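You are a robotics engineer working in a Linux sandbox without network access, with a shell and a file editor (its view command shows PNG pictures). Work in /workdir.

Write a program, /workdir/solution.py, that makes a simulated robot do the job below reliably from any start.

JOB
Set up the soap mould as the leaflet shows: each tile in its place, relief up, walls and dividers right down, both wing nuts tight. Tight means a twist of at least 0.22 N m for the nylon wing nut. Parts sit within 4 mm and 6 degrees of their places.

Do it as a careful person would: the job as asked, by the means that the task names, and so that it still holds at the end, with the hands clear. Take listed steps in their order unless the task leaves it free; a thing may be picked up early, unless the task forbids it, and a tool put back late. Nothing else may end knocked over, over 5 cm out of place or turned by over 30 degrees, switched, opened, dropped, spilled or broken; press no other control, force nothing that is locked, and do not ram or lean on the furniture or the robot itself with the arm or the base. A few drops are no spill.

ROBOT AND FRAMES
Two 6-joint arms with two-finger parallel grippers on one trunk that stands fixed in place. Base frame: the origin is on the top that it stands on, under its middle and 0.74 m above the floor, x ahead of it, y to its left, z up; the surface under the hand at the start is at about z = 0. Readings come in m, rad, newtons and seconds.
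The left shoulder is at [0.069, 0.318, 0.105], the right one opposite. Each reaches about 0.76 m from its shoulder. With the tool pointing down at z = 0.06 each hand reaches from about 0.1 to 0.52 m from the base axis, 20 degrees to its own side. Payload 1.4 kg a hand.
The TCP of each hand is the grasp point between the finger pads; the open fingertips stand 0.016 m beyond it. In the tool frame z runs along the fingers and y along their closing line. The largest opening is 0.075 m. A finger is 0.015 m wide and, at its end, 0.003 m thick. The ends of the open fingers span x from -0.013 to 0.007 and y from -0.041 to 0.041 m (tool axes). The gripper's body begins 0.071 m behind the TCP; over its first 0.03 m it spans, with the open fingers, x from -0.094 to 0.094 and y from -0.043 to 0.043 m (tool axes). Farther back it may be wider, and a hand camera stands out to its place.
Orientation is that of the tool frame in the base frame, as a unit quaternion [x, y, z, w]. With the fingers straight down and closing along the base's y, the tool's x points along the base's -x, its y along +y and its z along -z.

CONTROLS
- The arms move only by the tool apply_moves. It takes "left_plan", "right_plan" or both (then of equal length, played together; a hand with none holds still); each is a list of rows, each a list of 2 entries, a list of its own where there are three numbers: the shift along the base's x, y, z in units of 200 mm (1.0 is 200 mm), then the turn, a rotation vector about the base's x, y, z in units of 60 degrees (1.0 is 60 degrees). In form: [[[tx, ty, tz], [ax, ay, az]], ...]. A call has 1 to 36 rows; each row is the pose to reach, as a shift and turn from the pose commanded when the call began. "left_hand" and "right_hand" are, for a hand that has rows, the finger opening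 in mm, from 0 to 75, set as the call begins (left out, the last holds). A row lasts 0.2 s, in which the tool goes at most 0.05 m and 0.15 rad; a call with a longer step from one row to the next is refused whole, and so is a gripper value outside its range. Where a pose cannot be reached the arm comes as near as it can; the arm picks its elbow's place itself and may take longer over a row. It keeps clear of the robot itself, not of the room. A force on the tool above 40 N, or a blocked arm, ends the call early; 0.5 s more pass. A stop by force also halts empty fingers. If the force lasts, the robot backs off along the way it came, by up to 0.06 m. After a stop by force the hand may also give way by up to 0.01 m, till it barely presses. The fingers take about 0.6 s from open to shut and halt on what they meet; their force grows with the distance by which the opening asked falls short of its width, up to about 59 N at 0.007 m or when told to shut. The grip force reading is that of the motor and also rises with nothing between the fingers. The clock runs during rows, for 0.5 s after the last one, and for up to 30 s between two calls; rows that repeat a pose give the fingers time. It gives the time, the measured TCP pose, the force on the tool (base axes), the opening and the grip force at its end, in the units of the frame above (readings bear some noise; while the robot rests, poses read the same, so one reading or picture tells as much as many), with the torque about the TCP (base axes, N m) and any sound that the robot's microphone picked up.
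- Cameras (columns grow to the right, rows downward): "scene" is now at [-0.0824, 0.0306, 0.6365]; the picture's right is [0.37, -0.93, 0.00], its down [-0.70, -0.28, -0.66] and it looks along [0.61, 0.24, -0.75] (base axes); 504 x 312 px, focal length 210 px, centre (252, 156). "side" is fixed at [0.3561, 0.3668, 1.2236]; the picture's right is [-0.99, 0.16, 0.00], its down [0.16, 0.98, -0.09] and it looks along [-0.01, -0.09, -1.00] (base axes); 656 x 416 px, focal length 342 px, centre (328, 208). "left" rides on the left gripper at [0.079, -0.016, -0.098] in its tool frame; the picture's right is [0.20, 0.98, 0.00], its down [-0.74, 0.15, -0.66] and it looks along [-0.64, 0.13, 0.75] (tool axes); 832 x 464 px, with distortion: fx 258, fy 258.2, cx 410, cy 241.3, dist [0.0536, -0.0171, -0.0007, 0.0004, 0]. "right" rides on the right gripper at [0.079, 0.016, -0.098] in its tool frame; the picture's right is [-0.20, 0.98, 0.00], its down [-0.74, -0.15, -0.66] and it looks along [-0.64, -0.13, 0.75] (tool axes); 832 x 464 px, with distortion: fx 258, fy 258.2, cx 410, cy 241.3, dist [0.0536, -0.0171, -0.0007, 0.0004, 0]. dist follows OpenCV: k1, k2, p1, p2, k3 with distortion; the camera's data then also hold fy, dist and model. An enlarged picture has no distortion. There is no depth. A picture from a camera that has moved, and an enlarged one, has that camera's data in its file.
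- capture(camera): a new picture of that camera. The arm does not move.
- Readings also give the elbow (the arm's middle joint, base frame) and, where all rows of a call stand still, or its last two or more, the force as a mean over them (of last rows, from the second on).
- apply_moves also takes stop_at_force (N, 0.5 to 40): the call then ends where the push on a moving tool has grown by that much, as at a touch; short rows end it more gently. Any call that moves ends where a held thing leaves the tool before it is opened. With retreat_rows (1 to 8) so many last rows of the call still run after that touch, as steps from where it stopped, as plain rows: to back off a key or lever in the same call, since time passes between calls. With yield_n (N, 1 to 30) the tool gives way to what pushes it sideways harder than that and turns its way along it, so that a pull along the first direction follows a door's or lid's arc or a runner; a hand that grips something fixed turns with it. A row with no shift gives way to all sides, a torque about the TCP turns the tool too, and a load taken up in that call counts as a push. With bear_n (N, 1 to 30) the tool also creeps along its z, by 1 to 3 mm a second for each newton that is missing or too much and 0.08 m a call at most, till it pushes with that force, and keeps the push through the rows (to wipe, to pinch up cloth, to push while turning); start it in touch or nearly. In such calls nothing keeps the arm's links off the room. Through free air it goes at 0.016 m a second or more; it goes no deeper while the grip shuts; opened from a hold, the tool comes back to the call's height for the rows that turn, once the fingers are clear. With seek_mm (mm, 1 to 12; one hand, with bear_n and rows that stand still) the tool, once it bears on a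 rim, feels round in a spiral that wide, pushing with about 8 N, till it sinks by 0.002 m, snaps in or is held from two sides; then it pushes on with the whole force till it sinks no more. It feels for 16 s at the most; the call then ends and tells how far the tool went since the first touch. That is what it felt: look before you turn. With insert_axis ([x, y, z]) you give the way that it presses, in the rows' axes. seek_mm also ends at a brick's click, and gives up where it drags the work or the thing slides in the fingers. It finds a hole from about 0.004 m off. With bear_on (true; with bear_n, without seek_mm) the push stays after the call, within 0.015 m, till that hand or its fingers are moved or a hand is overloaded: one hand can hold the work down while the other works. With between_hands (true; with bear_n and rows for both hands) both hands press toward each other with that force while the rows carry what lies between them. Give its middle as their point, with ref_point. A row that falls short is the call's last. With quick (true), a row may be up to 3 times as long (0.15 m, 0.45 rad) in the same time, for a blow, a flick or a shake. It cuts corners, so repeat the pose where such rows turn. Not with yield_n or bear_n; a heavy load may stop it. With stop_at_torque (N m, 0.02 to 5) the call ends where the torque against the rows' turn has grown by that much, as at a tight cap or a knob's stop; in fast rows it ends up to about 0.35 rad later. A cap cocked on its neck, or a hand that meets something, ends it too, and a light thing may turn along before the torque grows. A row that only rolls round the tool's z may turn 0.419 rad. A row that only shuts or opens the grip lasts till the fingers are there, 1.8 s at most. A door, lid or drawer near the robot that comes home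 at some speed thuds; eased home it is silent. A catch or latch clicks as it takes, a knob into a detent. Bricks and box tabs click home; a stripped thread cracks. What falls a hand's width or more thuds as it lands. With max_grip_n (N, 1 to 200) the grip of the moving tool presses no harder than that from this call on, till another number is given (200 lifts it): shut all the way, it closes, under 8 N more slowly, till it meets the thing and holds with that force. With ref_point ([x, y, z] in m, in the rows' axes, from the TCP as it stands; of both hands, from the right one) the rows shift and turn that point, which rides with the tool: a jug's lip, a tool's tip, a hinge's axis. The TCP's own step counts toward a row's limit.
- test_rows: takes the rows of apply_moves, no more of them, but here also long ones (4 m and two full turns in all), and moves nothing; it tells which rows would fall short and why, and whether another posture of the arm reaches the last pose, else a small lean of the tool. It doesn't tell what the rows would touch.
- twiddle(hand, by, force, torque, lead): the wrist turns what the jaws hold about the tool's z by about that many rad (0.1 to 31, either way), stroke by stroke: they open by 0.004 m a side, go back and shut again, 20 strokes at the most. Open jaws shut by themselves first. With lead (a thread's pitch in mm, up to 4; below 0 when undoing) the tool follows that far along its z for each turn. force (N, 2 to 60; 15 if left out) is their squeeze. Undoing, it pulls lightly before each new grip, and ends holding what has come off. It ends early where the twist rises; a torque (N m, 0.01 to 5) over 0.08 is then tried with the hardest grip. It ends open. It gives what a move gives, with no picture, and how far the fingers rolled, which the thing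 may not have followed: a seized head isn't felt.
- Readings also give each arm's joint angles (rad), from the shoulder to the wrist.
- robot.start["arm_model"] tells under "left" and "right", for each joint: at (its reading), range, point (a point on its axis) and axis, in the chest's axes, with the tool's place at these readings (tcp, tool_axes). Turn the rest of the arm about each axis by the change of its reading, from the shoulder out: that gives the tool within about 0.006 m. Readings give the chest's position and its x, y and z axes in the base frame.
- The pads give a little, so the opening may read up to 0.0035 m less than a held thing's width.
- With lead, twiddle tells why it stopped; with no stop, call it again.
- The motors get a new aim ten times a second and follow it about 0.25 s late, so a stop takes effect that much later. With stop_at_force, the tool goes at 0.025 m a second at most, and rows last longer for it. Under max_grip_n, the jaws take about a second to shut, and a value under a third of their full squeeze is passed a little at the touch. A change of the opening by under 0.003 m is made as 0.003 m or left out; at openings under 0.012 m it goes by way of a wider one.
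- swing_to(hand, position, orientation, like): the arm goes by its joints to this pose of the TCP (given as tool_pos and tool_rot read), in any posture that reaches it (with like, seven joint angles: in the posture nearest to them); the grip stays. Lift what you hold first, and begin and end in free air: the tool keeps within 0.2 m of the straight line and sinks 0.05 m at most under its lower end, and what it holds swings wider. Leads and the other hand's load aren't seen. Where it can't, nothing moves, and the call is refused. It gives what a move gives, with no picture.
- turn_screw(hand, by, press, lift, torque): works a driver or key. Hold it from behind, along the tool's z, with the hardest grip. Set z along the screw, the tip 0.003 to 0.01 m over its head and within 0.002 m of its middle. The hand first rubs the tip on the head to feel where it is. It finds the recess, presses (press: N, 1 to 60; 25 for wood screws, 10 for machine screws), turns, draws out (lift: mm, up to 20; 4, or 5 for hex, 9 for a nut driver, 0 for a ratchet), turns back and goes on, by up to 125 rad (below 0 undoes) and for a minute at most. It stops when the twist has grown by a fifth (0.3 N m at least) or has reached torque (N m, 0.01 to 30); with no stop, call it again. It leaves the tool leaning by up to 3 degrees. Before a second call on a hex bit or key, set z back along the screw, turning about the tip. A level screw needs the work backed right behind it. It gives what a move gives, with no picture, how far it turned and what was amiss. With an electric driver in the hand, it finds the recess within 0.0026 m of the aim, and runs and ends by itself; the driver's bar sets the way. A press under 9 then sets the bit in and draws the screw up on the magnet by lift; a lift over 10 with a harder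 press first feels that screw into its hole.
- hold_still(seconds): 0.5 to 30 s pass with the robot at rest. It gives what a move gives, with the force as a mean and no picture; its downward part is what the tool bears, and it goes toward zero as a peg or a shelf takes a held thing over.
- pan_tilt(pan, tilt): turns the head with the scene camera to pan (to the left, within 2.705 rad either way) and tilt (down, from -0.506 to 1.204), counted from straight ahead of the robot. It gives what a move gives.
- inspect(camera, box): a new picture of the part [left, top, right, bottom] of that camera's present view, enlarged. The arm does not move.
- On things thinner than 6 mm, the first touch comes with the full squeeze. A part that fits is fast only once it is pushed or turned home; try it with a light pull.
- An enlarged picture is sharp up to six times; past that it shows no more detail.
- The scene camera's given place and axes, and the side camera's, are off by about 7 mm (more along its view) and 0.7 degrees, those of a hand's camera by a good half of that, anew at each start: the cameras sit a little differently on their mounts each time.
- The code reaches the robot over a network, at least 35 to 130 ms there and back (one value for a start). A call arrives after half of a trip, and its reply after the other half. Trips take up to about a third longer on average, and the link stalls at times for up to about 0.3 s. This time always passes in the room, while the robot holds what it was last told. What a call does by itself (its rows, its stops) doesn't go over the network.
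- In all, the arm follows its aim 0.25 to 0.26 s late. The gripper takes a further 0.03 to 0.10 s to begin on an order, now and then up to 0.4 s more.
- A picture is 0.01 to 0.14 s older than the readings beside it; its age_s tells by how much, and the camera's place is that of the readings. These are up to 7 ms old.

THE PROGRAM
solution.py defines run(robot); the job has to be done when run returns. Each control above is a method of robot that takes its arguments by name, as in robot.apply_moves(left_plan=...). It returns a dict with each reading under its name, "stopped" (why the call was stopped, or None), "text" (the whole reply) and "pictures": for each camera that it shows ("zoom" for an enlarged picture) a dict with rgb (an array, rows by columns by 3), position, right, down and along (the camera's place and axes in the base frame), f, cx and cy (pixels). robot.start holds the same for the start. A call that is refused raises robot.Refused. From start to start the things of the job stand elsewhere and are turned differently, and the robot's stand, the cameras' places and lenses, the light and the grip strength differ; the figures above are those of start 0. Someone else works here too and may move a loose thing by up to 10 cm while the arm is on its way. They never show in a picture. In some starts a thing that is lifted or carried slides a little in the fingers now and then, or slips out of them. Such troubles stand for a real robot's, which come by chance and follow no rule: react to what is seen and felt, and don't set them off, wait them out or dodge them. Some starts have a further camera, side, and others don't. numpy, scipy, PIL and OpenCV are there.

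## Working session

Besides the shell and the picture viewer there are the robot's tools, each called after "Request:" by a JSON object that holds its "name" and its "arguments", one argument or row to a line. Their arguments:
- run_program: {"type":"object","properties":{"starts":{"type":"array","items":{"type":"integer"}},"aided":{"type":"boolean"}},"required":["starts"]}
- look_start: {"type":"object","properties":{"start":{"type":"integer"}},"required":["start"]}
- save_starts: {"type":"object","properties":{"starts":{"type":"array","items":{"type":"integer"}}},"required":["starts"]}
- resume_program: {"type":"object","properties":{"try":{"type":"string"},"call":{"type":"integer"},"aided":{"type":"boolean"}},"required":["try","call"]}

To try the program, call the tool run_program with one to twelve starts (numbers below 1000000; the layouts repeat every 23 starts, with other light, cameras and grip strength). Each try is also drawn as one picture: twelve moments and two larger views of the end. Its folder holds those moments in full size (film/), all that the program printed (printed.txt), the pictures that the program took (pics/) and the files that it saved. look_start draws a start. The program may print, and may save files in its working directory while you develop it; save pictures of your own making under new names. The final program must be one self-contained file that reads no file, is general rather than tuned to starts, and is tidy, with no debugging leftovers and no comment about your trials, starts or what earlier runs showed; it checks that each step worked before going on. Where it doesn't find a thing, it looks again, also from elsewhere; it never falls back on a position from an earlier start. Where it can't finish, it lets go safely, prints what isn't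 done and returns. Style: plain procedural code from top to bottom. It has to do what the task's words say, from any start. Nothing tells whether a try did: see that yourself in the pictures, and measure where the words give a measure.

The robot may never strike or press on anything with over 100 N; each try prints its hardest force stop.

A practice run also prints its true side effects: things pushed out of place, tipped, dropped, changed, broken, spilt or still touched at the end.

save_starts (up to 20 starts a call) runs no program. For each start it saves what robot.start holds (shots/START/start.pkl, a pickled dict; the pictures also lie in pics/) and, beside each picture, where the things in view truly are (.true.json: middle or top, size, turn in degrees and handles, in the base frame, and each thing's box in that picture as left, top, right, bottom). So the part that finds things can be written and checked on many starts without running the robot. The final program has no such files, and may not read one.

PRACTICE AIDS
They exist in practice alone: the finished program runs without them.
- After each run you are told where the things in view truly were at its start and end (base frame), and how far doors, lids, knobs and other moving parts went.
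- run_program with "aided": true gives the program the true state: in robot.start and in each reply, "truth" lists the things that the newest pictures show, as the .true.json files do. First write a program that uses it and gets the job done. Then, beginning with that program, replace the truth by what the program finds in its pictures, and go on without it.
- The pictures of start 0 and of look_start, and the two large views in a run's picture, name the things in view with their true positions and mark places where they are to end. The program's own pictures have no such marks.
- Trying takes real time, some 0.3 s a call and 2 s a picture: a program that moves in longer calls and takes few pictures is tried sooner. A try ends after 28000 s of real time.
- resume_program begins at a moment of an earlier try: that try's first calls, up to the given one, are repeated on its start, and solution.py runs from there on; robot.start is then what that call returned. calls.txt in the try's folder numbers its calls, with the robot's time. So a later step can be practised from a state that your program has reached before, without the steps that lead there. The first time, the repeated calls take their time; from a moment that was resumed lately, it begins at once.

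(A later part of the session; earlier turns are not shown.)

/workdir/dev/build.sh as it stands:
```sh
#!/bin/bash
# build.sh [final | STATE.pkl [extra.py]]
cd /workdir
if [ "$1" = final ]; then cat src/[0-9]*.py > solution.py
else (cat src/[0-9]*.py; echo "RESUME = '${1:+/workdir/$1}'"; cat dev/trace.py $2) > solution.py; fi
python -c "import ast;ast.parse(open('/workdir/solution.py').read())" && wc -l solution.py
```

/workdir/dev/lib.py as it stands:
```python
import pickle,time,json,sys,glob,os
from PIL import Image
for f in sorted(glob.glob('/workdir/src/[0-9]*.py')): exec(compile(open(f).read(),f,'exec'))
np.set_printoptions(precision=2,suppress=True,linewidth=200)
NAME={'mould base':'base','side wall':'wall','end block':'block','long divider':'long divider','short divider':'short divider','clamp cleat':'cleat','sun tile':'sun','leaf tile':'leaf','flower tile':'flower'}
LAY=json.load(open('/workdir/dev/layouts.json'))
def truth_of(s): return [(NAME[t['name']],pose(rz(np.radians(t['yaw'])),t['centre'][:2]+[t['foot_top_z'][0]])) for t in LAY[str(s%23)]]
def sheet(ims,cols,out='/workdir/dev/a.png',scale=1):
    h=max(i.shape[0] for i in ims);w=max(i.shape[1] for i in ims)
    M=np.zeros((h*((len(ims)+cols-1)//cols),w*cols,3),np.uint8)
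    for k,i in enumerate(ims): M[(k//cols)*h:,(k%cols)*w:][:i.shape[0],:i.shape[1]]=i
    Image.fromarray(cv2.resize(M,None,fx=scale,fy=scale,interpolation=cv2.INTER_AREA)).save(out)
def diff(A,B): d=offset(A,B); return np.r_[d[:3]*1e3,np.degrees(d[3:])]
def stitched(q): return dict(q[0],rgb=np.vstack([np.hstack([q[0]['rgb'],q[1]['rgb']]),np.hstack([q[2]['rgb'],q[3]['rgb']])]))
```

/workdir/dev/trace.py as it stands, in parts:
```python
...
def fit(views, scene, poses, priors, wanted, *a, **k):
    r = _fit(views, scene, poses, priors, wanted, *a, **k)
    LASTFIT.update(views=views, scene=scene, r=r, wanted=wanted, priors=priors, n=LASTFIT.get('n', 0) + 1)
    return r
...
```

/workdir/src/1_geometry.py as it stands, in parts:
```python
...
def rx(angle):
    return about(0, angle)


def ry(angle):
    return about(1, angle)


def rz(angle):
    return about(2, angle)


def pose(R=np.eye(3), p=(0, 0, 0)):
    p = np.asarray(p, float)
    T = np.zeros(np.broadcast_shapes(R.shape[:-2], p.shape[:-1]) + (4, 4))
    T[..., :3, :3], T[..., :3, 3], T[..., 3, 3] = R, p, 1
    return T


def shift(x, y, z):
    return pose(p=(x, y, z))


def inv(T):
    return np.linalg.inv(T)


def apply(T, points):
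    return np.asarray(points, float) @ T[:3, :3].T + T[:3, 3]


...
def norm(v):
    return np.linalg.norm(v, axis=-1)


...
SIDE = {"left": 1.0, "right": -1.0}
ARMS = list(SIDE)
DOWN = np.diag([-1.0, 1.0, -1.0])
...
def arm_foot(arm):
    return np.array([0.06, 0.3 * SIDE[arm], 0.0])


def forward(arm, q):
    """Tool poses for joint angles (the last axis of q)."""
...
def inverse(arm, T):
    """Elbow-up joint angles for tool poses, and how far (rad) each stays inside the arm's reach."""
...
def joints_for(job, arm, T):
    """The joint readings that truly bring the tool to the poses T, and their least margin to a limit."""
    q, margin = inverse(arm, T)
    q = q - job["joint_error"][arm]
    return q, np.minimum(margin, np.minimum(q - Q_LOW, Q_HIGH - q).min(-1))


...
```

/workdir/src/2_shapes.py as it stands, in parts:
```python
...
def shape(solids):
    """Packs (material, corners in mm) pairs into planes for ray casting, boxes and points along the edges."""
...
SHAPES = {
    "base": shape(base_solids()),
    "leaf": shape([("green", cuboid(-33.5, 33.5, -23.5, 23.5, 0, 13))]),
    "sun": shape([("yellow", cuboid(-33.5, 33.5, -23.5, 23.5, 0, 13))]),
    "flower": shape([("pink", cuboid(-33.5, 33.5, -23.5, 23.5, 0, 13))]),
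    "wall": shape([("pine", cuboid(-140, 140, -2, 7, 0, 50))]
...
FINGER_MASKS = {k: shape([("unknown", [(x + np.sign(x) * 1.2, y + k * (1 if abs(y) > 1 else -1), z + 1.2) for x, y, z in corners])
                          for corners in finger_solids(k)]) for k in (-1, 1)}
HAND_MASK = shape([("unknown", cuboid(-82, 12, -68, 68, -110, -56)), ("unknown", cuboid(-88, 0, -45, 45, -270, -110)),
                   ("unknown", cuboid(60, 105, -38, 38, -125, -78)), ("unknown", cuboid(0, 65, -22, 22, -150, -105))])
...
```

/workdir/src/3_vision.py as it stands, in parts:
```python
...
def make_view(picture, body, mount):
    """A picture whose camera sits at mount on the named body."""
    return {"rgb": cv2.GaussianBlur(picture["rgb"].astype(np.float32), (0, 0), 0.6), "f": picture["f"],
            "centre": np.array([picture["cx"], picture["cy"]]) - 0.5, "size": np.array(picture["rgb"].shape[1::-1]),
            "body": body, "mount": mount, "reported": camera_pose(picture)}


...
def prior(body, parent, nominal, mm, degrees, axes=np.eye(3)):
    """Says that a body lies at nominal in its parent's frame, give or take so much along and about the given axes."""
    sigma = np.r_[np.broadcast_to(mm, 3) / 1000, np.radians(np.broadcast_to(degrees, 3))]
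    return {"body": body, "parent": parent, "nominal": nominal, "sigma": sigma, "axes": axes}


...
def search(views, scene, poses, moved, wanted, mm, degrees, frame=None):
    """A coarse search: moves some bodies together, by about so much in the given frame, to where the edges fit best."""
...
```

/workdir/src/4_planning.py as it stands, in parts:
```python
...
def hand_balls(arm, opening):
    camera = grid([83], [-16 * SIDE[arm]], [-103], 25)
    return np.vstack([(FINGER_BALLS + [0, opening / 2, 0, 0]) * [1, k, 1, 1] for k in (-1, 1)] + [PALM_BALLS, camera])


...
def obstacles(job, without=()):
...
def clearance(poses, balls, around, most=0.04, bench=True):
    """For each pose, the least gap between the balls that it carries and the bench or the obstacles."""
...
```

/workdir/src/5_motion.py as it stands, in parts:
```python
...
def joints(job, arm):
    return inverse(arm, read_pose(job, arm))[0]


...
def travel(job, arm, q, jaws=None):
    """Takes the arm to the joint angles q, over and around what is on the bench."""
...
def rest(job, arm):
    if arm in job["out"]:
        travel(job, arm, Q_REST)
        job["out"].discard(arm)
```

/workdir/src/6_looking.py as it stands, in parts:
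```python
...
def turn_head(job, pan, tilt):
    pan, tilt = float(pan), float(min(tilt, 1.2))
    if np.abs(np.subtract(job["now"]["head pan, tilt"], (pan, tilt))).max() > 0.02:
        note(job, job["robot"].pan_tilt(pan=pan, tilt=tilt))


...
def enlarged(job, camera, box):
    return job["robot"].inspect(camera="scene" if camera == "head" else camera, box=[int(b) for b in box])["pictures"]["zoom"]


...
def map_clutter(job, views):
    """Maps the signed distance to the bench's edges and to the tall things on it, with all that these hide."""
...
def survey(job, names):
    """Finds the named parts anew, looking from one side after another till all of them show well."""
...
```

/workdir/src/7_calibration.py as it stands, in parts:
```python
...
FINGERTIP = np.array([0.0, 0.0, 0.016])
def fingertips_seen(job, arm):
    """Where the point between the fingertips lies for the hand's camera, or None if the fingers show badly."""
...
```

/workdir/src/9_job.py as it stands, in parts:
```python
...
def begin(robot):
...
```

```bash
cd /workdir && cut -c1-230 runs/011_start25/trace.txt | head -70; ls runs/011_start25 | head -50; head -5 runs/011_start25/calls.txt | cut -c1-200; tail -3 runs/011_start25/calls.txt | cut -c1-200
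```

```text
[14] spot base 0.84 [223.3 -45.9  -0.3]
[16]    fit base_seen x1 head 0.00/0 [-4.7 -1.6 -1.7  0.2 -0.4 -0.1]
[18]    fit base_seen x1 head 0.00/0 [ 0.9 -7.7  2.7  0.7  0.1  0. ]
[20]    fit base_seen x1 head 0.00/0 [-5.  -7.7 -2.6  0.7 -0.5  0. ]
[21] set_jaws left 20.0 -> 19.7 0.1 at [292.3 347.5 461.7] F[-0.7  0.7 -0.2] lag[ 0.4 -0.3  0.1  0.1 -0.  -0.3]
[23] set_jaws left 75.0 -> 74.9 0.1 at [292.3 347.1 461.7] F[ 0.6 -0.5 -0.7] lag[0.4 0.1 0.1 0.1 0.1 0.1]
[24]    fit fingertips_seen x1 camera 0.00/0 [ 5.4 -1.1 -2.8 -0.3  0.1 -0.2]
[24] fingertips_seen [ -1.6 -12.5 144.1]
[24] solve_calibration [1.4 2.2 1. ] L[0. 0. 0. 0. 0. 0.] R[0. 0. 0. 0. 0. 0.] head[ 2.4 -2.   4.   0.4 -0.5  0.3] base[233.  -44.8]
[26]    fit base_seen x1 left 0.00/0 [ 1.3  0.7 -0.8 -0.4  0.2 -0.1]
[26] solve_calibration [1.4 2.2 1.1 0.7] L[ 1.5 -1.   0.6 -2.1  1.6  3.4] R[-0.  0.  0.  0.  0. -0.] head[ 2.7 -2.2  4.2  0.4 -0.3  0.6] base[233.2 -46.9]
[28]    fit base_seen x1 left 0.00/0 [-3.3 -1.1 -2.4 -0.5 -0.6  0.5]
[28] solve_calibration [1.8 2.4 1.1 2.  2.5] L[ 1.3 -0.3 -0.2 -2.1  0.4  2.5] R[-0. -0.  0.  0. -0. -0.] head[ 3.2 -2.7  4.6  0.4  0.2  1.3] base[233.4 -52. ]
[30]    fit base_seen x1 left 0.00/0 [ 0.6 -0.2  1.5  0.5  0.1 -0.3]
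[30] solve_calibration [2.1 2.6 1.2 2.8 2.  2.6] L[ 1.6  0.6 -0.8 -2.1  0.2  2.2] R[ 0. -0. -0. -0. -0. -0.] head[ 3.7 -3.1  4.8  0.4  0.5  1.7] base[233.4 -55.3]
[32]    fit base_seen x1 left 0.00/0 [ 1.2  0.2  0.1 -0.1  0.3 -0. ]
[32] solve_calibration [2.3 2.7 1.2 3.7 2.1 1.6 2.9] L[ 1.8  0.9 -1.  -2.3  0.1  2.1] R[-0.  0.  0. -0. -0.  0.] head[ 3.8 -3.2  4.9  0.4  0.6  1.9] base[233.4 -56.5]
[34]    fit base_seen x1 left 0.00/0 [ 0.7 -0.1  0.2  0.1  0.  -0.2]
[34] solve_calibration [2.7 3.  1.3 3.8 2.1 1.3 2.8 3. ] L[ 1.8  1.  -1.1 -2.2  0.2  2. ] R[-0. -0. -0. -0.  0.  0.] head[ 3.5 -3.5  5.2  0.4  0.7  2. ] base[233.8 -56.9]
[34] solve_calibration [2.7 3.  1.3 3.8 2.1 1.3 2.8 3. ] L[ 1.8  1.  -1.1 -2.2  0.2  2. ] R[0. 0. 0. 0. 0. 0.] head[ 3.5 -3.5  5.2  0.4  0.7  2. ] base[233.8 -56.9]
[34] solve_calibration [2.7 3.  1.3 3.8 2.1 1.3 2.8 3. ] L[ 1.8  1.  -1.1 -2.2  0.2  2. ] R[-0. -0. -0.  0. -0. -0.] head[ 3.5 -3.5  5.2  0.4  0.7  2. ] base[233.8 -56.9]
[34] solve_calibration [2.7 3.  1.3 3.8 2.1 1.3 2.8 3. ] L[ 1.8  1.  -1.1 -2.2  0.2  2. ] R[ 0.  0.  0. -0.  0. -0.] head[ 3.5 -3.5  5.2  0.4  0.7  2. ] base[233.8 -56.9]
[35] set_jaws right 20.0 -> 19.9 0.0 at [ 293.3 -347.7  459.3] F[ 0.2  1.1 -0.8] lag[-0.6  0.5  2.5 -0.1 -0.6  0.3]
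[37] set_jaws right 75.0 -> 74.9 0.1 at [ 293.3 -347.6  459.4] F[ 0.5  1.1 -1.5] lag[-0.6  0.4  2.4 -0.1 -0.6  0.3]
[38]    fit fingertips_seen x1 camera 0.00/0 [ 1.7  0.7 -2.7 -0.4  0.2 -0. ]
[38] fingertips_seen [ -1.9 -13.9 141.5]
[38] solve_calibration [2.7 3.  1.3 3.8 2.1 1.3 2.8 3. ] L[ 1.8  1.  -1.1 -2.2  0.2  2. ] R[-0. -0. -0. -0. -0.  0.] head[ 3.5 -3.5  5.2  0.4  0.7  2. ] base[233.8 -56.9]
[41]    fit base_seen x1 right 0.00/0 [-0.3 -1.7 -2.1  0.8 -0.3  0.1]
[41] solve_calibration [2.8 3.  1.3 3.8 2.1 1.3 2.8 3.  0.3] L[ 1.8  1.  -1.1 -2.2  0.2  2. ] R[ 0.4 -0.5 -0.3  0.   0.7  1.1] head[ 3.5 -3.7  5.3  0.4  0.7  1.9] base[234.1 -56.7]
[43]    fit base_seen x1 right 0.00/0 [-0.   0.7 -5.5  0.9 -0.7 -0.1]
[43] solve_calibration [5.2 4.8 1.1 3.8 1.5 1.1 3.1 3.  1.8 2.1] L[ 0.9  0.9 -1.  -2.1  0.2  1.9] R[-0.5  0.1 -0.4 -0.9  0.1 -0.4] head[ 2.8 -7.3  8.   0.4  0.3  1.4] base[239.2 -53. ]
[45]    fit base_seen x1 right 0.00/0 [-0.8  0.4  0.8 -0.3 -0.  -0.1]
[45] solve_calibration [5.5 5.2 1.1 3.8 1.5 1.1 3.  3.  1.7 1.8 0.8] L[ 0.7  0.9 -1.  -2.1  0.2  1.9] R[-0.4  0.5 -0.7 -0.8  0.1 -0.6] head[ 2.8 -7.9  8.5  0.4  0.2  1.3] base[240.  -52.6]
[47]    fit base_seen x1 right 0.00/0 [-0.9 -0.1 -0.5  0.1 -0.3 -0.1]
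[47] solve_calibration [5.8 5.6 1.1 3.8 1.5 1.1 3.  3.  1.4 1.9 1.3 2.7] L[ 0.6  0.9 -1.  -2.1  0.2  1.8] R[-0.4  0.8 -0.8 -0.9  0.1 -0.6] head[ 2.8 -8.3  8.8  0.4  0.2  1.2] base[240.6 -52.3]
[49]    fit base_seen x1 right 0.00/0 [-0.5 -0.4 -0.3  0.2 -0.3 -0.1]
[49] solve_calibration [6.  5.8 1.1 3.8 1.5 1.1 3.  3.  1.6 1.6 1.2 2.7 1.9] L[ 0.6  0.9 -1.  -2.1  0.2  1.8] R[-0.5  0.8 -0.8 -1.   0.1 -0.7] head[ 2.8 -8.6  9.   0.4  0.1  1.2] base[241.  -52.1]
[49] solve_calibration [6.  5.8 1.1 3.8 1.5 1.1 3.  3.  1.6 1.6 1.2 2.7 1.9] L[ 0.6  0.9 -1.  -2.1  0.2  1.8] R[-0.5  0.8 -0.8 -1.   0.1 -0.7] head[ 2.8 -8.6  9.   0.4  0.1  1.2] base[241.  -52.1]
[49] solve_calibration [6.  5.8 1.1 3.8 1.5 1.1 3.  3.  1.6 1.6 1.2 2.7 1.9] L[ 0.6  0.9 -1.  -2.1  0.2  1.8] R[-0.5  0.8 -0.8 -1.   0.1 -0.7] head[ 2.8 -8.6  9.   0.4  0.1  1.2] base[241.  -52.1]
[49] solve_calibration [6.  5.8 1.1 3.8 1.5 1.1 3.  3.  1.6 1.6 1.2 2.7 1.9] L[ 0.6  0.9 -1.  -2.1  0.2  1.8] R[-0.5  0.8 -0.8 -1.   0.1 -0.7] head[ 2.8 -8.6  9.   0.4  0.1  1.2] base[241.  -52.1]
[60] spot leaf 1 0.93 [ 477.9 -221.7   -0. ]
[60] spot sun 1 0.93 [ 247.1 -230.    -0. ]
[60] spot flower 1 0.95 [ 348.7 -229.7   -0. ]
[60] spot leaf 2 0.92 [ 327.3 -544.9   -0. ]
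[60] spot sun 2 0.89 [ 511.1 -319.    -0. ]
[60] spot flower 2 0.92 [ 412.2 -417.7   -0. ]
[60] spot wall 1 0.92 [376.5 197.   -0. ]
[60] spot wall 2 0.88 [386.1 122.1  -0. ]
[60] spot block 1 0.90 [ 184.1 -382.9   -0. ]
[60] spot block 2 0.82 [ 529.4 -537.6   -0. ]
[60] spot long divider 1 0.84 [369.1 267.9   4.8]
[60] spot short divider 1 0.89 [295.1 322.4   5. ]
[60] spot short divider 2 0.89 [440.4 314.8   5. ]
[60] spot cleat 1 0.87 [389.  412.1  -0. ]
[60] spot cleat 2 0.83 [180.2 409.6  -0. ]
[60] spot nut 1 0.69 [520.9  46.8   6.8]
[60] spot nut 2 0.69 [520.5 -50.5   6.8]
[60] ==== next_move t=87 real=54
[60] plan_move flower 2 right g2 seat 5 cost 1.8 hops 1
[62]    fit sight x2 right 0.00/0 [-0.  0.  3. -0. -0.  0.] | flower 2 0.54/166 [ 1.  -1.1 -0.1 -0.  -0.  -0.2]
[62] sight SETBACK the flower is not where it was seen
[62] Traceback (most recent call last):
  File "solution.py", line 1728, in run
    _run(robot)
    ~~~~^^^^^^^
  File "solution.py", line 1616, in run
    work(job)
    ~~~~^^^^^
  File "solution.py", line 1625, in work
    next_move(job, seats)
calls.txt
film
film.png
fit_0016_base_seen.jpg
fit_0018_base_seen.jpg
fit_0020_base_seen.jpg
fit_0024_fingertips_seen.jpg
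fit_0026_base_seen.jpg
fit_0028_base_seen.jpg
fit_0030_base_seen.jpg
fit_0032_base_seen.jpg
fit_0034_base_seen.jpg
fit_0038_fingertips_seen.jpg
fit_0041_base_seen.jpg
fit_0043_base_seen.jpg
fit_0045_base_seen.jpg
fit_0047_base_seen.jpg
fit_0049_base_seen.jpg
fit_0062_sight.jpg
pics
printed.txt
solution.py
state_0060.pkl
trace.txt
1 4.0 s apply_moves
2 4.8 s swing_to
3 8.7 s apply_moves
4 9.5 s swing_to
5 10.8 s pan_tilt
60 86.8 s inspect
61 102.9 s apply_moves
62 102.9 s inspect
```

```bash
cd /workdir && cat > dev/m.py <<'E'
import sys,glob,cv2,numpy as np
# m.py cols scale files...
cols,scale=int(sys.argv[1]),float(sys.argv[2]); ims=[cv2.imread(f) for f in sys.argv[3:]]
for im,f in zip(ims,sys.argv[3:]): cv2.putText(im,f.split('/')[-1][:-4],(5,22),0,0.7,(255,255,255),2)
h=max(i.shape[0] for i in ims);w=max(i.shape[1] for i in ims)
M=np.zeros((h*((len(ims)+cols-1)//cols),w*cols,3),np.uint8)
for k,i in enumerate(ims): M[(k//cols)*h:,(k%cols)*w:][:i.shape[0],:i.shape[1]]=i
cv2.imwrite('/workdir/dev/a.png',cv2.resize(M,None,fx=scale,fy=scale,interpolation=cv2.INTER_AREA))
E
cd runs/011_start25; python ../../dev/m.py 2 0.9 fit_0062* fit_0016* fit_0026* fit_0043*
```

```text
(no output)
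```

View /workdir/dev/a.png

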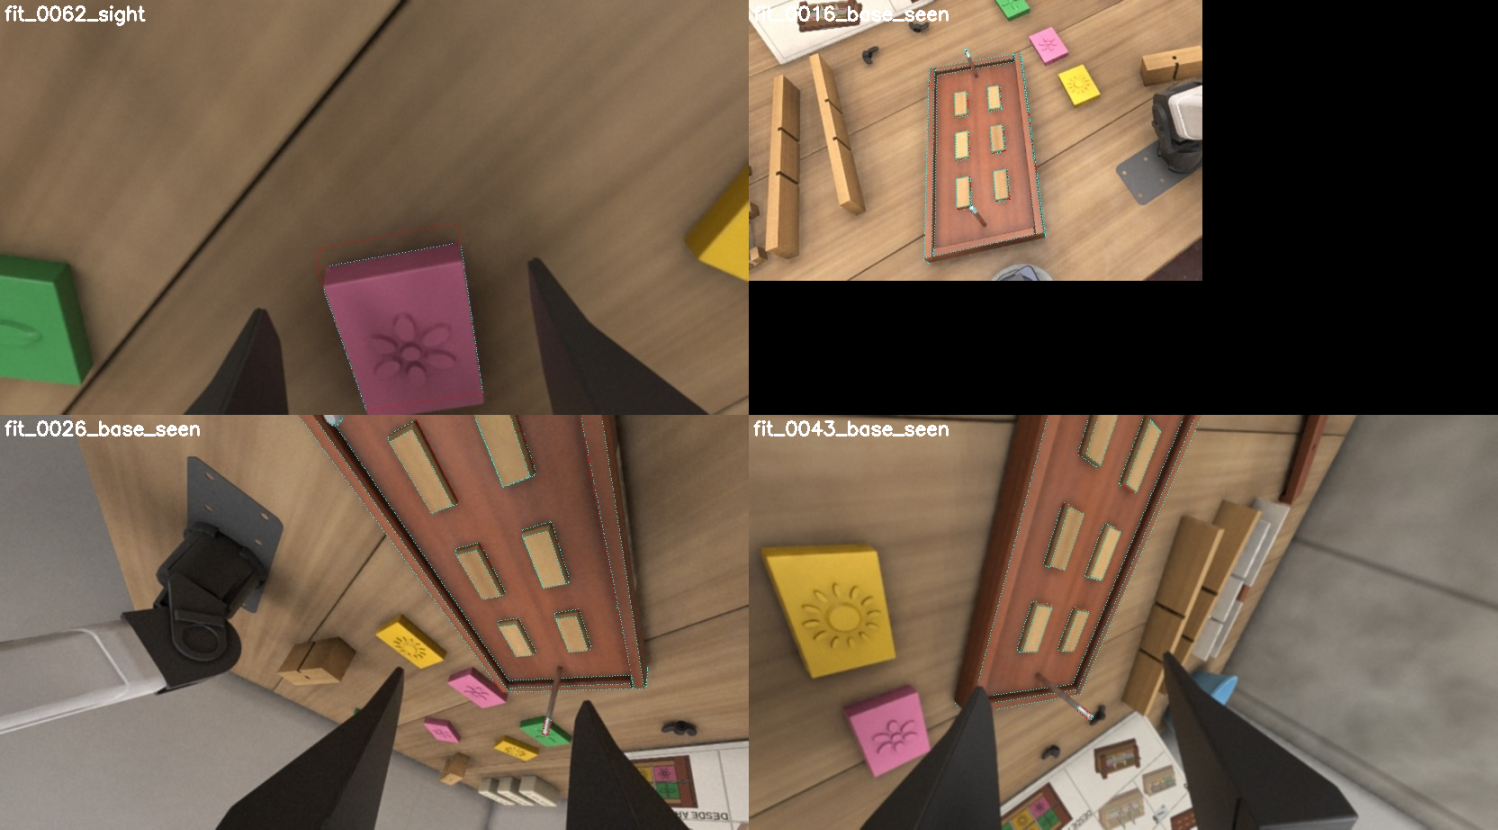

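```bash
cd /workdir && cat > dev/exp8.py <<'E'
def _run(robot):
    job=begin(robot); rng=np.random.default_rng(3)
    views=survey(job,["base"]); map_clutter(job,views)
    D={'tips':{},'nominal':job['nominal mount'],'views':[],'head':[]}
    for pan,tilt in ((-0.6,0.9),(-0.3,0.8),(0,1.0),(0.3,0.8),(0.6,0.9)):
        turn_head(job,pan,tilt); D['head'].append(enlarged(job,'head',(126,78,378,234)))
    for arm in ARMS:
        D['tips'][arm]=fingertips_seen(job,arm)
    for arm in ARMS:
        n=4000; s=SIDE[arm]
        p=np.c_[rng.uniform(0.15,0.6,n),rng.uniform(-0.25,0.55,n) if arm=='left' else rng.uniform(-0.5,0.3,n),rng.uniform(0.13,0.2,n)]
        b=np.arctan2(*(p-arm_foot(arm)).T[1::-1])
        tools=pose(rz(b)@ry(-rng.uniform(-0.3,0.9,n))@rx(rng.uniform(-0.4,0.4,n))@rz(rng.uniform(-1.6,1.6,n))@DOWN,p)
        q,m=joints_for(job,arm,tools)
        q=q[(m>0.08)&(clearance(tools,hand_balls(arm,0.075),obstacles(job))>0.025)]
        ch=[q[0]]
        while len(ch)<28: ch.append(q[norm((q[:,None]-ch)*[2,3,2,1,1,0.5]).min(1).argmax()])
        ch.sort(key=lambda q:q[0])
        for q in ch:
            travel(job,arm,q)
            D['views'].append((arm,joints(job,arm),q,job['now'][arm+'_joint angles'],enlarged(job,arm,(0,0,832,464))))
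        rest(job,arm)
    pickle.dump(D,open('cal.pkl','wb'))
E
dev/build.sh "" dev/exp8.py
```

```text
1754 solution.py
```

Request:
{"name": "run_program", "arguments": {
  "starts": [25,28,35]
}}

```text
start 25: the program ran to its end; ended at 267 s after 148 calls; force stops 0; side effects: none; picture: runs/012_start25/film.png
truly, at the start (base frame, m): mould base middle [0.234, -0.049, 0.047], turned 159.0 degrees; flower tile middle [0.346, -0.232, 0.007], turned 176.0 degrees; sun tile middle [0.51, -0.32, 0.007], turned 21.0 degrees; leaf tile middle [0.326, -0.542, 0.007], turned -146.0 degrees; leaf tile middle [0.476, -0.223, 0.007], turned -1.0 degrees; sun tile middle [0.244, -0.232, 0.007], turned 173.0 degrees; flower tile middle [0.41, -0.413, 0.007], turned -35.0 degrees; long divider middle [0.356, 0.271, 0.03], turned 0.0 degrees; side wall middle [0.376, 0.128, 0.025], turned -4.0 degrees; end block middle [0.18, -0.379, 0.025], turned -21.0 degrees; short divider middle [0.286, 0.319, 0.03], turned 0.0 degrees; clamp cleat middle [0.171, 0.406, 0.012], turned -59.0 degrees; side wall middle [0.365, 0.202, 0.025], turned -11.0 degrees; end block middle [0.53, -0.533, 0.025], turned 20.0 degrees; short divider middle [0.426, 0.319, 0.03], turned 0.0 degrees; clamp cleat middle [0.374, 0.416, 0.012], turned -82.0 degrees
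truly, at the end (base frame, m): mould base middle [0.234, -0.049, 0.047], turned 159.0 degrees; flower tile middle [0.346, -0.232, 0.007], turned 176.0 degrees; sun tile middle [0.51, -0.32, 0.007], turned 21.0 degrees; leaf tile middle [0.326, -0.542, 0.007], turned -146.0 degrees; leaf tile middle [0.476, -0.223, 0.007], turned -1.0 degrees; sun tile middle [0.244, -0.232, 0.007], turned 173.0 degrees; flower tile middle [0.41, -0.413, 0.007], turned -35.0 degrees; long divider middle [0.356, 0.271, 0.03], turned 0.0 degrees; side wall middle [0.376, 0.128, 0.025], turned -4.0 degrees; end block middle [0.18, -0.379, 0.025], turned -21.0 degrees; short divider middle [0.286, 0.319, 0.03], turned 0.0 degrees; clamp cleat middle [0.171, 0.406, 0.012], turned -59.0 degrees; side wall middle [0.365, 0.202, 0.025], turned -11.0 degrees; end block middle [0.53, -0.533, 0.025], turned 20.0 degrees; short divider middle [0.426, 0.319, 0.03], turned 0.0 degrees; clamp cleat middle [0.374, 0.416, 0.012], turned -82.0 degrees

start 28: the program ran to its end; ended at 174 s after 91 calls; force stops 0; side effects: none; picture: runs/012_start28/film.png
truly, at the start (base frame, m): mould base middle [0.339, 0.239, 0.047], turned -88.0 degrees; flower tile middle [0.48, 0.088, 0.007], turned 0.0 degrees; sun tile middle [0.53, -0.058, 0.007], turned -11.0 degrees; leaf tile middle [0.3, -0.191, 0.007], turned -31.0 degrees; leaf tile middle [0.515, 0.02, 0.007], turned 0.0 degrees; sun tile middle [0.401, 0.016, 0.007], turned 19.0 degrees; flower tile middle [0.508, -0.146, 0.007], turned 16.0 degrees; long divider middle [0.425, 0.521, 0.03], turned 2.0 degrees; side wall middle [0.424, 0.437, 0.025], turned 0.0 degrees; end block middle [0.303, -0.062, 0.025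], turned 142.0 degrees; short divider middle [0.354, 0.567, 0.03], turned 2.0 degrees; clamp cleat middle [0.32, 0.657, 0.012], turned -97.0 degrees; side wall middle [0.38, 0.47, 0.025], turned 0.0 degrees; end block middle [0.521, -0.281, 0.025], turned -135.0 degrees; short divider middle [0.494, 0.571, 0.03], turned 2.0 degrees; clamp cleat middle [0.495, 0.63, 0.012], turned -90.0 degrees
truly, at the end (base frame, m): mould base middle [0.339, 0.239, 0.047], turned -88.0 degrees; flower tile middle [0.48, 0.088, 0.007], turned 0.0 degrees; sun tile middle [0.53, -0.058, 0.007], turned -11.0 degrees; leaf tile middle [0.3, -0.191, 0.007], turned -31.0 degrees; leaf tile middle [0.515, 0.02, 0.007], turned 0.0 degrees; sun tile middle [0.401, 0.016, 0.007], turned 19.0 degrees; flower tile middle [0.508, -0.146, 0.007], turned 16.0 degrees; long divider middle [0.425, 0.521, 0.03], turned 2.0 degrees; side wall middle [0.424, 0.437, 0.025], turned 0.0 degrees; end block middle [0.303, -0.062, 0.025], turned 142.0 degrees; short divider middle [0.354, 0.567, 0.03], turned 2.0 degrees; clamp cleat middle [0.32, 0.657, 0.012], turned -97.0 degrees; side wall middle [0.38, 0.47, 0.025], turned 0.0 degrees; end block middle [0.521, -0.281, 0.025], turned -135.0 degrees; short divider middle [0.494, 0.571, 0.03], turned 2.0 degrees; clamp cleat middle [0.495, 0.63, 0.012], turned -90.0 degrees
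Traceback (most recent call last):
  File "solution.py", line 1728, in run
    _run(robot)
    ~~~~^^^^^^^
  File "solution.py", line 1751, in _run
    travel(job,arm,q)
    ~~~~~~^^^^^^^^^^^
  File "solution.py", line 956, in travel
    raise Setback(f"the {arm} arm was stopped on its way: {stopped}")
<run_path>.Setback: the right arm was stopped on its way: stopped in row 16 (right hand): the arm was blocked (forearm on something outside); the commanded pose is now the measured one

start 35: the program ran to its end; ended at 277 s after 148 calls; force stops 0; side effects: none; picture: runs/012_start35/film.png
truly, at the start (base frame, m): mould base middle [0.238, -0.005, 0.047], turned 180.0 degrees; flower tile middle [0.349, -0.163, 0.007], turned 128.0 degrees; sun tile middle [0.53, -0.267, 0.007], turned -1.0 degrees; leaf tile middle [0.255, -0.319, 0.007], turned -13.0 degrees; leaf tile middle [0.462, -0.175, 0.007], turned 6.0 degrees; sun tile middle [0.256, -0.203, 0.007], turned 71.0 degrees; flower tile middle [0.615, -0.257, 0.007], turned 91.0 degrees; long divider middle [0.315, 0.323, 0.03], turned 8.0 degrees; side wall middle [0.239, 0.161, 0.025], turned -16.0 degrees; end block middle [0.256, -0.414, 0.025], turned 68.0 degrees; short divider middle [0.24, 0.361, 0.03], turned 8.0 degrees; clamp cleat middle [0.203, 0.487, 0.012], turned -85.0 degrees; side wall middle [0.354, 0.248, 0.025], turned 2.0 degrees; end block middle [0.411, -0.46, 0.025], turned 67.0 degrees; short divider middle [0.378, 0.38, 0.03], turned 8.0 degrees; clamp cleat middle [0.388, 0.474, 0.012], turned -107.0 degrees
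truly, at the end (base frame, m): mould base middle [0.238, -0.005, 0.047], turned 180.0 degrees; flower tile middle [0.349, -0.163, 0.007], turned 128.0 degrees; sun tile middle [0.53, -0.267, 0.007], turned -1.0 degrees; leaf tile middle [0.255, -0.319, 0.007], turned -13.0 degrees; leaf tile middle [0.462, -0.175, 0.007], turned 6.0 degrees; sun tile middle [0.256, -0.203, 0.007], turned 71.0 degrees; flower tile middle [0.615, -0.257, 0.007], turned 91.0 degrees; long divider middle [0.315, 0.323, 0.03], turned 8.0 degrees; side wall middle [0.239, 0.161, 0.025], turned -16.0 degrees; end block middle [0.256, -0.414, 0.025], turned 68.0 degrees; short divider middle [0.24, 0.361, 0.03], turned 8.0 degrees; clamp cleat middle [0.203, 0.487, 0.012], turned -85.0 degrees; side wall middle [0.354, 0.248, 0.025], turned 2.0 degrees; end block middle [0.411, -0.46, 0.025], turned 67.0 degrees; short divider middle [0.378, 0.38, 0.03], turned 8.0 degrees; clamp cleat middle [0.388, 0.474, 0.012], turned -107.0 degrees
```

```bash
cd /workdir && ls runs/012_start28/film | tail -5; python dev/m.py 2 0.8 $(ls runs/012_start28/film/* | tail -2) $(ls runs/012_start28/pics/*.png | tail -1); tail -4 runs/012_start28/calls.txt
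```

```text
07_106s.png
08_118s.png
09_136s.png
10_157s.png
11_174s.png
88 162.6 s apply_moves
89 162.7 s inspect
90 169.3 s apply_moves
91 173.5 s apply_moves
```

View /workdir/runs/012_start28/film.png

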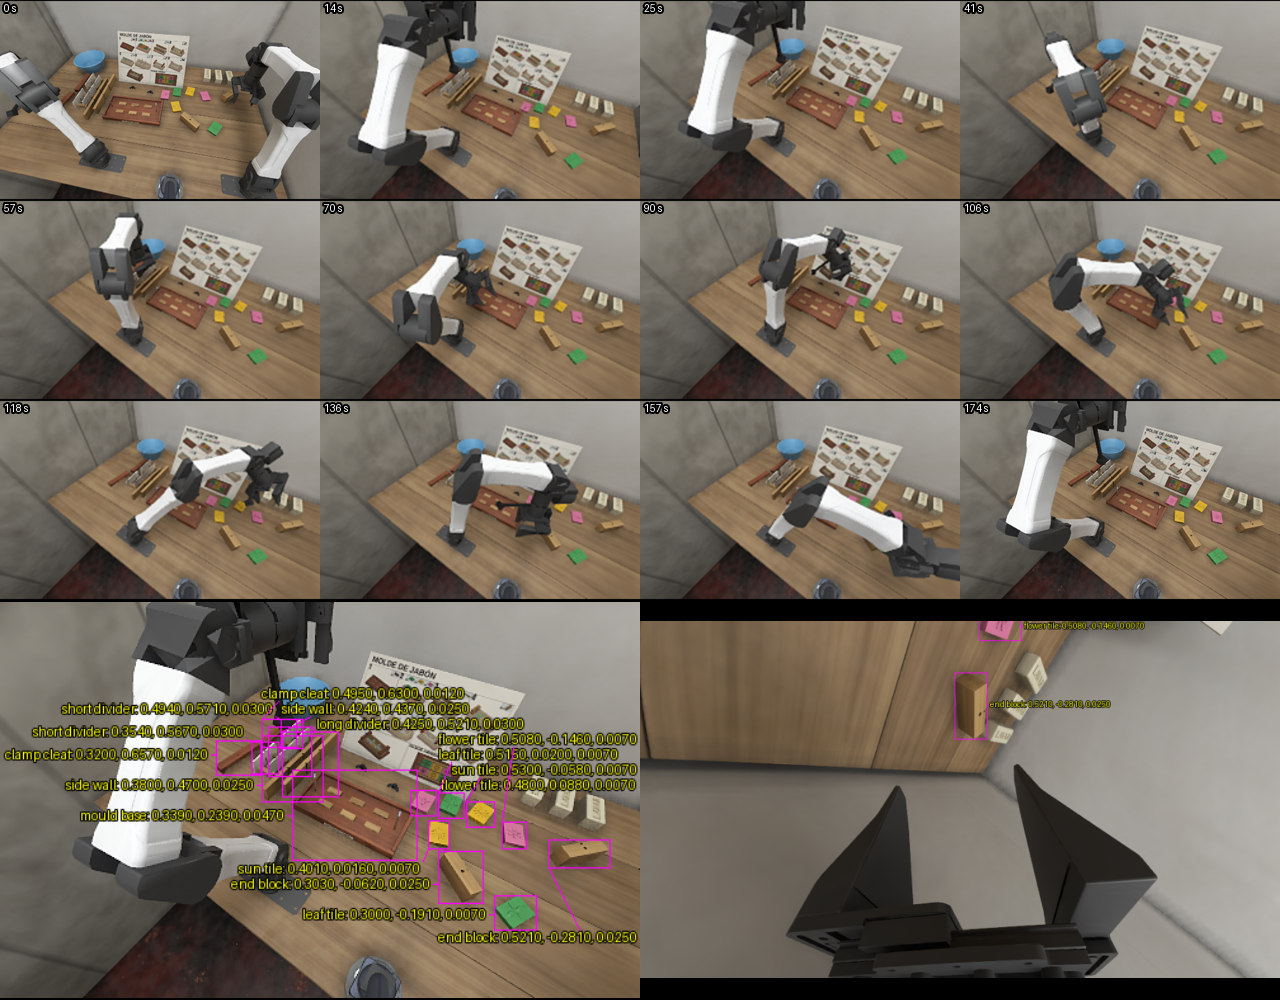

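```bash
cd /workdir && cat > dev/cal2.py <<'E'
exec(open('dev/off2.py').read().split("if __name__")[0])
# joint fit of all views of one start: parts free (1 mm), cameras free
for s in (25,35):
    D=pickle.load(open(f'runs/012_start{s}/cal.pkl','rb')); tr=truth_of(s)
    poses={str(i):T for i,(k,T) in enumerate(tr)}; names={n for n in poses if 'div' not in tr[int(n)][0]}
    scene=[(str(i),SHAPES[k],np.eye(4)) for i,(k,T) in enumerate(tr)]
    # which way round are walls and blocks: truth gives yaw with own convention; keep
    out=[]; err={a:np.zeros(6) for a in ARMS}; mount={}
    for a in ARMS:
        M=D['nominal'][a].copy(); M[:3,3]+=FINGERTIP-apply(M,D['tips'][a]); mount[a]=M
    for i,(a,q,cmd,ja,p) in enumerate(D['views']):
        v=make_view(p,'hand',mount[a]); P=dict(poses,hand=forward(a,q+err[a]))
        sc=scene+[('hand',FINGER_MASKS[k],shift(0,k*0.0375,0)) for k in(-1,1)]+[('hand',HAND_MASK,np.eye(4))]
        best=None
        for mm,dg in ((5,1),(12,2.5)):
            ps=search([v],sc,P,['hand'],names,mm,dg); r=fit([v],sc,ps,[prior('hand',None,ps['hand'],30,5)],names,(8,5,3,2),4.0)
            n=sum(r['count'].values()); sh=sum(r['share'][k]*r['count'][k] for k in names)/max(n,1)
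            if best is None or sh>best[0]: best=sh,n,r
            if sh>0.75: break
        sh,n,r=best; sd=np.sqrt(np.diag(r['covariance']['hand']))
        if sh>0.62 and n>150:
            out.append((a,q,cmd,r['poses']['hand']@mount[a],r['covariance']['hand'])); err[a]=np.median([inverse(a,o[3]@inv(mount[a]))[0]-o[1] for o in out if o[0]==a],0)
        print(s,a,f'{sh:.2f}',n,np.degrees(q).round(),np.degrees(inverse(a,r['poses']['hand'])[0]-q),(sd[:3]*1e3).round(1)) if i%4==0 else 0
    heads=[]
    for p in D['head']:
        v=make_view(p,'head',np.eye(4)); P=dict(poses,head=v['reported'])
        ps=search([v],scene,P,['head'],names,6,0.7); r=fit([v],scene,ps,[prior('head',None,ps['head'],30,5)],names,(8,5,3,2),3.0)
        print('head',diff(inv(v['reported'])@r['poses']['head'],np.eye(4)),np.sqrt(np.diag(r['covariance']['head']))[:3]*1e3); heads.append((v['reported'],r['poses']['head']))
    pickle.dump((out,mount,D['tips'],heads),open(f'dev/cal2_{s}.pkl','wb'))
E
python dev/cal2.py
```

```text
25 left 0.55 171 [-90. -37. 130.  54.  63.  63.] [-6.23  1.16 -1.47  0.36 -3.   -3.44] [4.8 8.  5.7]
25 left 0.89 200 [-44.   6.  81.  80. 103.  79.] [-3.18 -1.59  0.7  -2.37 -1.17 -0.33] [1.2 1.7 2.5]
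25 left 0.90 298 [-19. -15. 109.  55.  79.  42.] [-1.7  -2.91  1.22 -1.4  -0.36  0.63] [1.4 1.5 0.9]
25 left 0.84 387 [ 13. -10. 112.  82. 108. -65.] [ 1.12 -3.13  1.85 -2.12  0.16  3.37] [0.6 0.6 0.3]
25 left 0.72 1904 [ 32. -14. 125.  28.  53.  69.] [ 1.29 -2.83  1.73 -2.09  2.29  2.74] [0.2 0.1 0.1]
25 left 0.77 735 [ 57.  37.  67.  33. 120. -63.] [ 1.26 -2.06  3.88 -4.41  1.58  2.39] [0.1 0.1 0.2]
25 left 0.91 944 [ 73.   8. 104.  19. 103.   7.] [ 2.19 -0.61  0.72 -2.08  3.06  2.72] [0.2 0.1 0.1]
25 right 0.87 113 [-97. -36. 129.  54.  54.  34.] [-5.06  1.88 -0.56  0.82 -3.97 -5.29] [1.3 1.5 0.9]
25 right 0.86 1171 [-34.   2.  92.  77.  81. -88.] [-0.73 -0.79  0.32 -0.42 -0.17 -1.31] [0.2 0.1 0.1]
25 right 0.83 492 [-13. -16. 112.  68.  78.  68.] [-1.63 -1.97  1.35 -1.31 -1.04 -2.03] [0.3 0.3 0.2]
25 right 0.87 1284 [  5.  -9. 119.  31.  66. -53.] [ 0.3  -1.62  0.31  0.05  0.65 -0.61] [0.2 0.2 0.2]
25 right 0.85 792 [ 35. -11. 109.  71. 113.  82.] [ 1.05 -1.17  0.43 -0.82  0.52  0.19] [0.2 0.1 0.2]
25 right 0.71 1328 [ 52.  27.  66.  81. 104. -72.] [ 1.49  0.83 -0.85 -0.09  0.94  0.51] [0.2 0.2 0.2]
25 right 0.82 850 [ 75.   5.  97.  52.  76. -72.] [ 1.78  1.04 -1.09 -0.28  1.97  0.22] [0.2 0.1 0.1]
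head [0.57 2.02 1.76 0.83 0.04 0.67] [0.91 1.03 0.83]
head [0.36 2.   2.9  0.84 0.06 0.65] [0.81 0.72 0.63]
head [ 3.93  2.97  2.88  0.91 -0.17  0.67] [0.74 0.51 0.65]
head [ 2.52  0.7   3.52  0.71 -0.09  0.57] [1.52 0.93 1.04]
head [ 6.17  2.69  3.62  0.85 -0.33  0.63] [1.87 1.3  1.29]
35 left 0.82 202 [-89. -36. 130.  54.  63.  63.] [ 2.93  0.5  -0.54  1.22  2.3  -0.44] [2.1 2.1 1.1]
35 left 0.85 195 [-44.   6.  81.  81. 103.  79.] [-0.7  -1.3   0.26  0.74 -1.74 -3.78] [1.7 2.9 2.2]
35 left 0.96 162 [-15.  12.  92.  39.  63.  79.] [-0.76  1.48 -1.17  1.42 -0.81 -2.34] [4.6 2.2 4. ]
35 left 0.83 369 [ 13. -10. 112.  82. 107. -65.] [ 1.94  0.6  -0.3   1.06  0.86 -0.47] [0.4 0.7 0.2]
35 left 0.84 1735 [ 32. -14. 125.  28.  53.  68.] [ 0.06  1.55 -1.08  1.27  1.07 -3.38] [0.2 0.1 0.1]
35 left 0.83 1392 [ 53. -38. 137.  31.  96.  48.] [-0.74  1.63 -0.5   0.43 -0.02 -4.16] [0.2 0.1 0.1]
35 left 0.93 1254 [ 70.  10.  97.  28. 113.  82.] [-0.22  1.19 -0.29  0.69  0.79 -3.88] [0.1 0.1 0.1]
35 right 0.00 0 [-97. -36. 129.  54.  54.  34.] [0. 0. 0. 0. 0. 0.] [30. 30. 30.]
35 right 0.87 1098 [-34.   2.  92.  77.  81. -88.] [-0.61 -0.33 -0.05  0.12 -0.74 -0.06] [0.2 0.1 0.3]
35 right 0.88 543 [-13. -16. 113.  68.  77.  68.] [-0.9  -0.94  0.47 -0.24 -0.19 -0.32] [0.2 0.3 0.2]
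35 right 0.89 1423 [  5.  -9. 118.  31.  67. -52.] [-0.15 -0.94  0.36  0.05 -0.16  0.29] [0.2 0.1 0.1]
35 right 0.91 592 [ 35. -11. 109.  71. 113.  83.] [ 0.27 -0.55  0.03  0.14  0.26  0.57] [0.2 0.2 0.2]
35 right 0.76 1355 [ 52.  27.  65.  81. 105. -72.] [ 0.73  0.24 -0.04 -0.03  0.23  0.89] [0.2 0.2 0.2]
35 right 0.89 1006 [ 75.   5.  97.  52.  76. -72.] [ 0.47  0.44 -0.38  0.33  0.42  0.58] [0.2 0.1 0.1]
head [-11.73   4.97 -14.74   0.74  -0.55   0.58] [1.08 1.18 0.85]
head [-11.5    5.25 -14.59   0.77  -0.58   0.59] [1.08 0.98 0.81]
head [-11.21   3.46 -14.34   0.66  -0.6    0.62] [0.74 0.51 0.59]
head [-11.18   2.58 -13.67   0.61  -0.61   0.61] [1.04 0.77 0.89]
head [ -9.76   2.02 -14.09   0.59  -0.71   0.65] [1.63 1.02 1.13]
```

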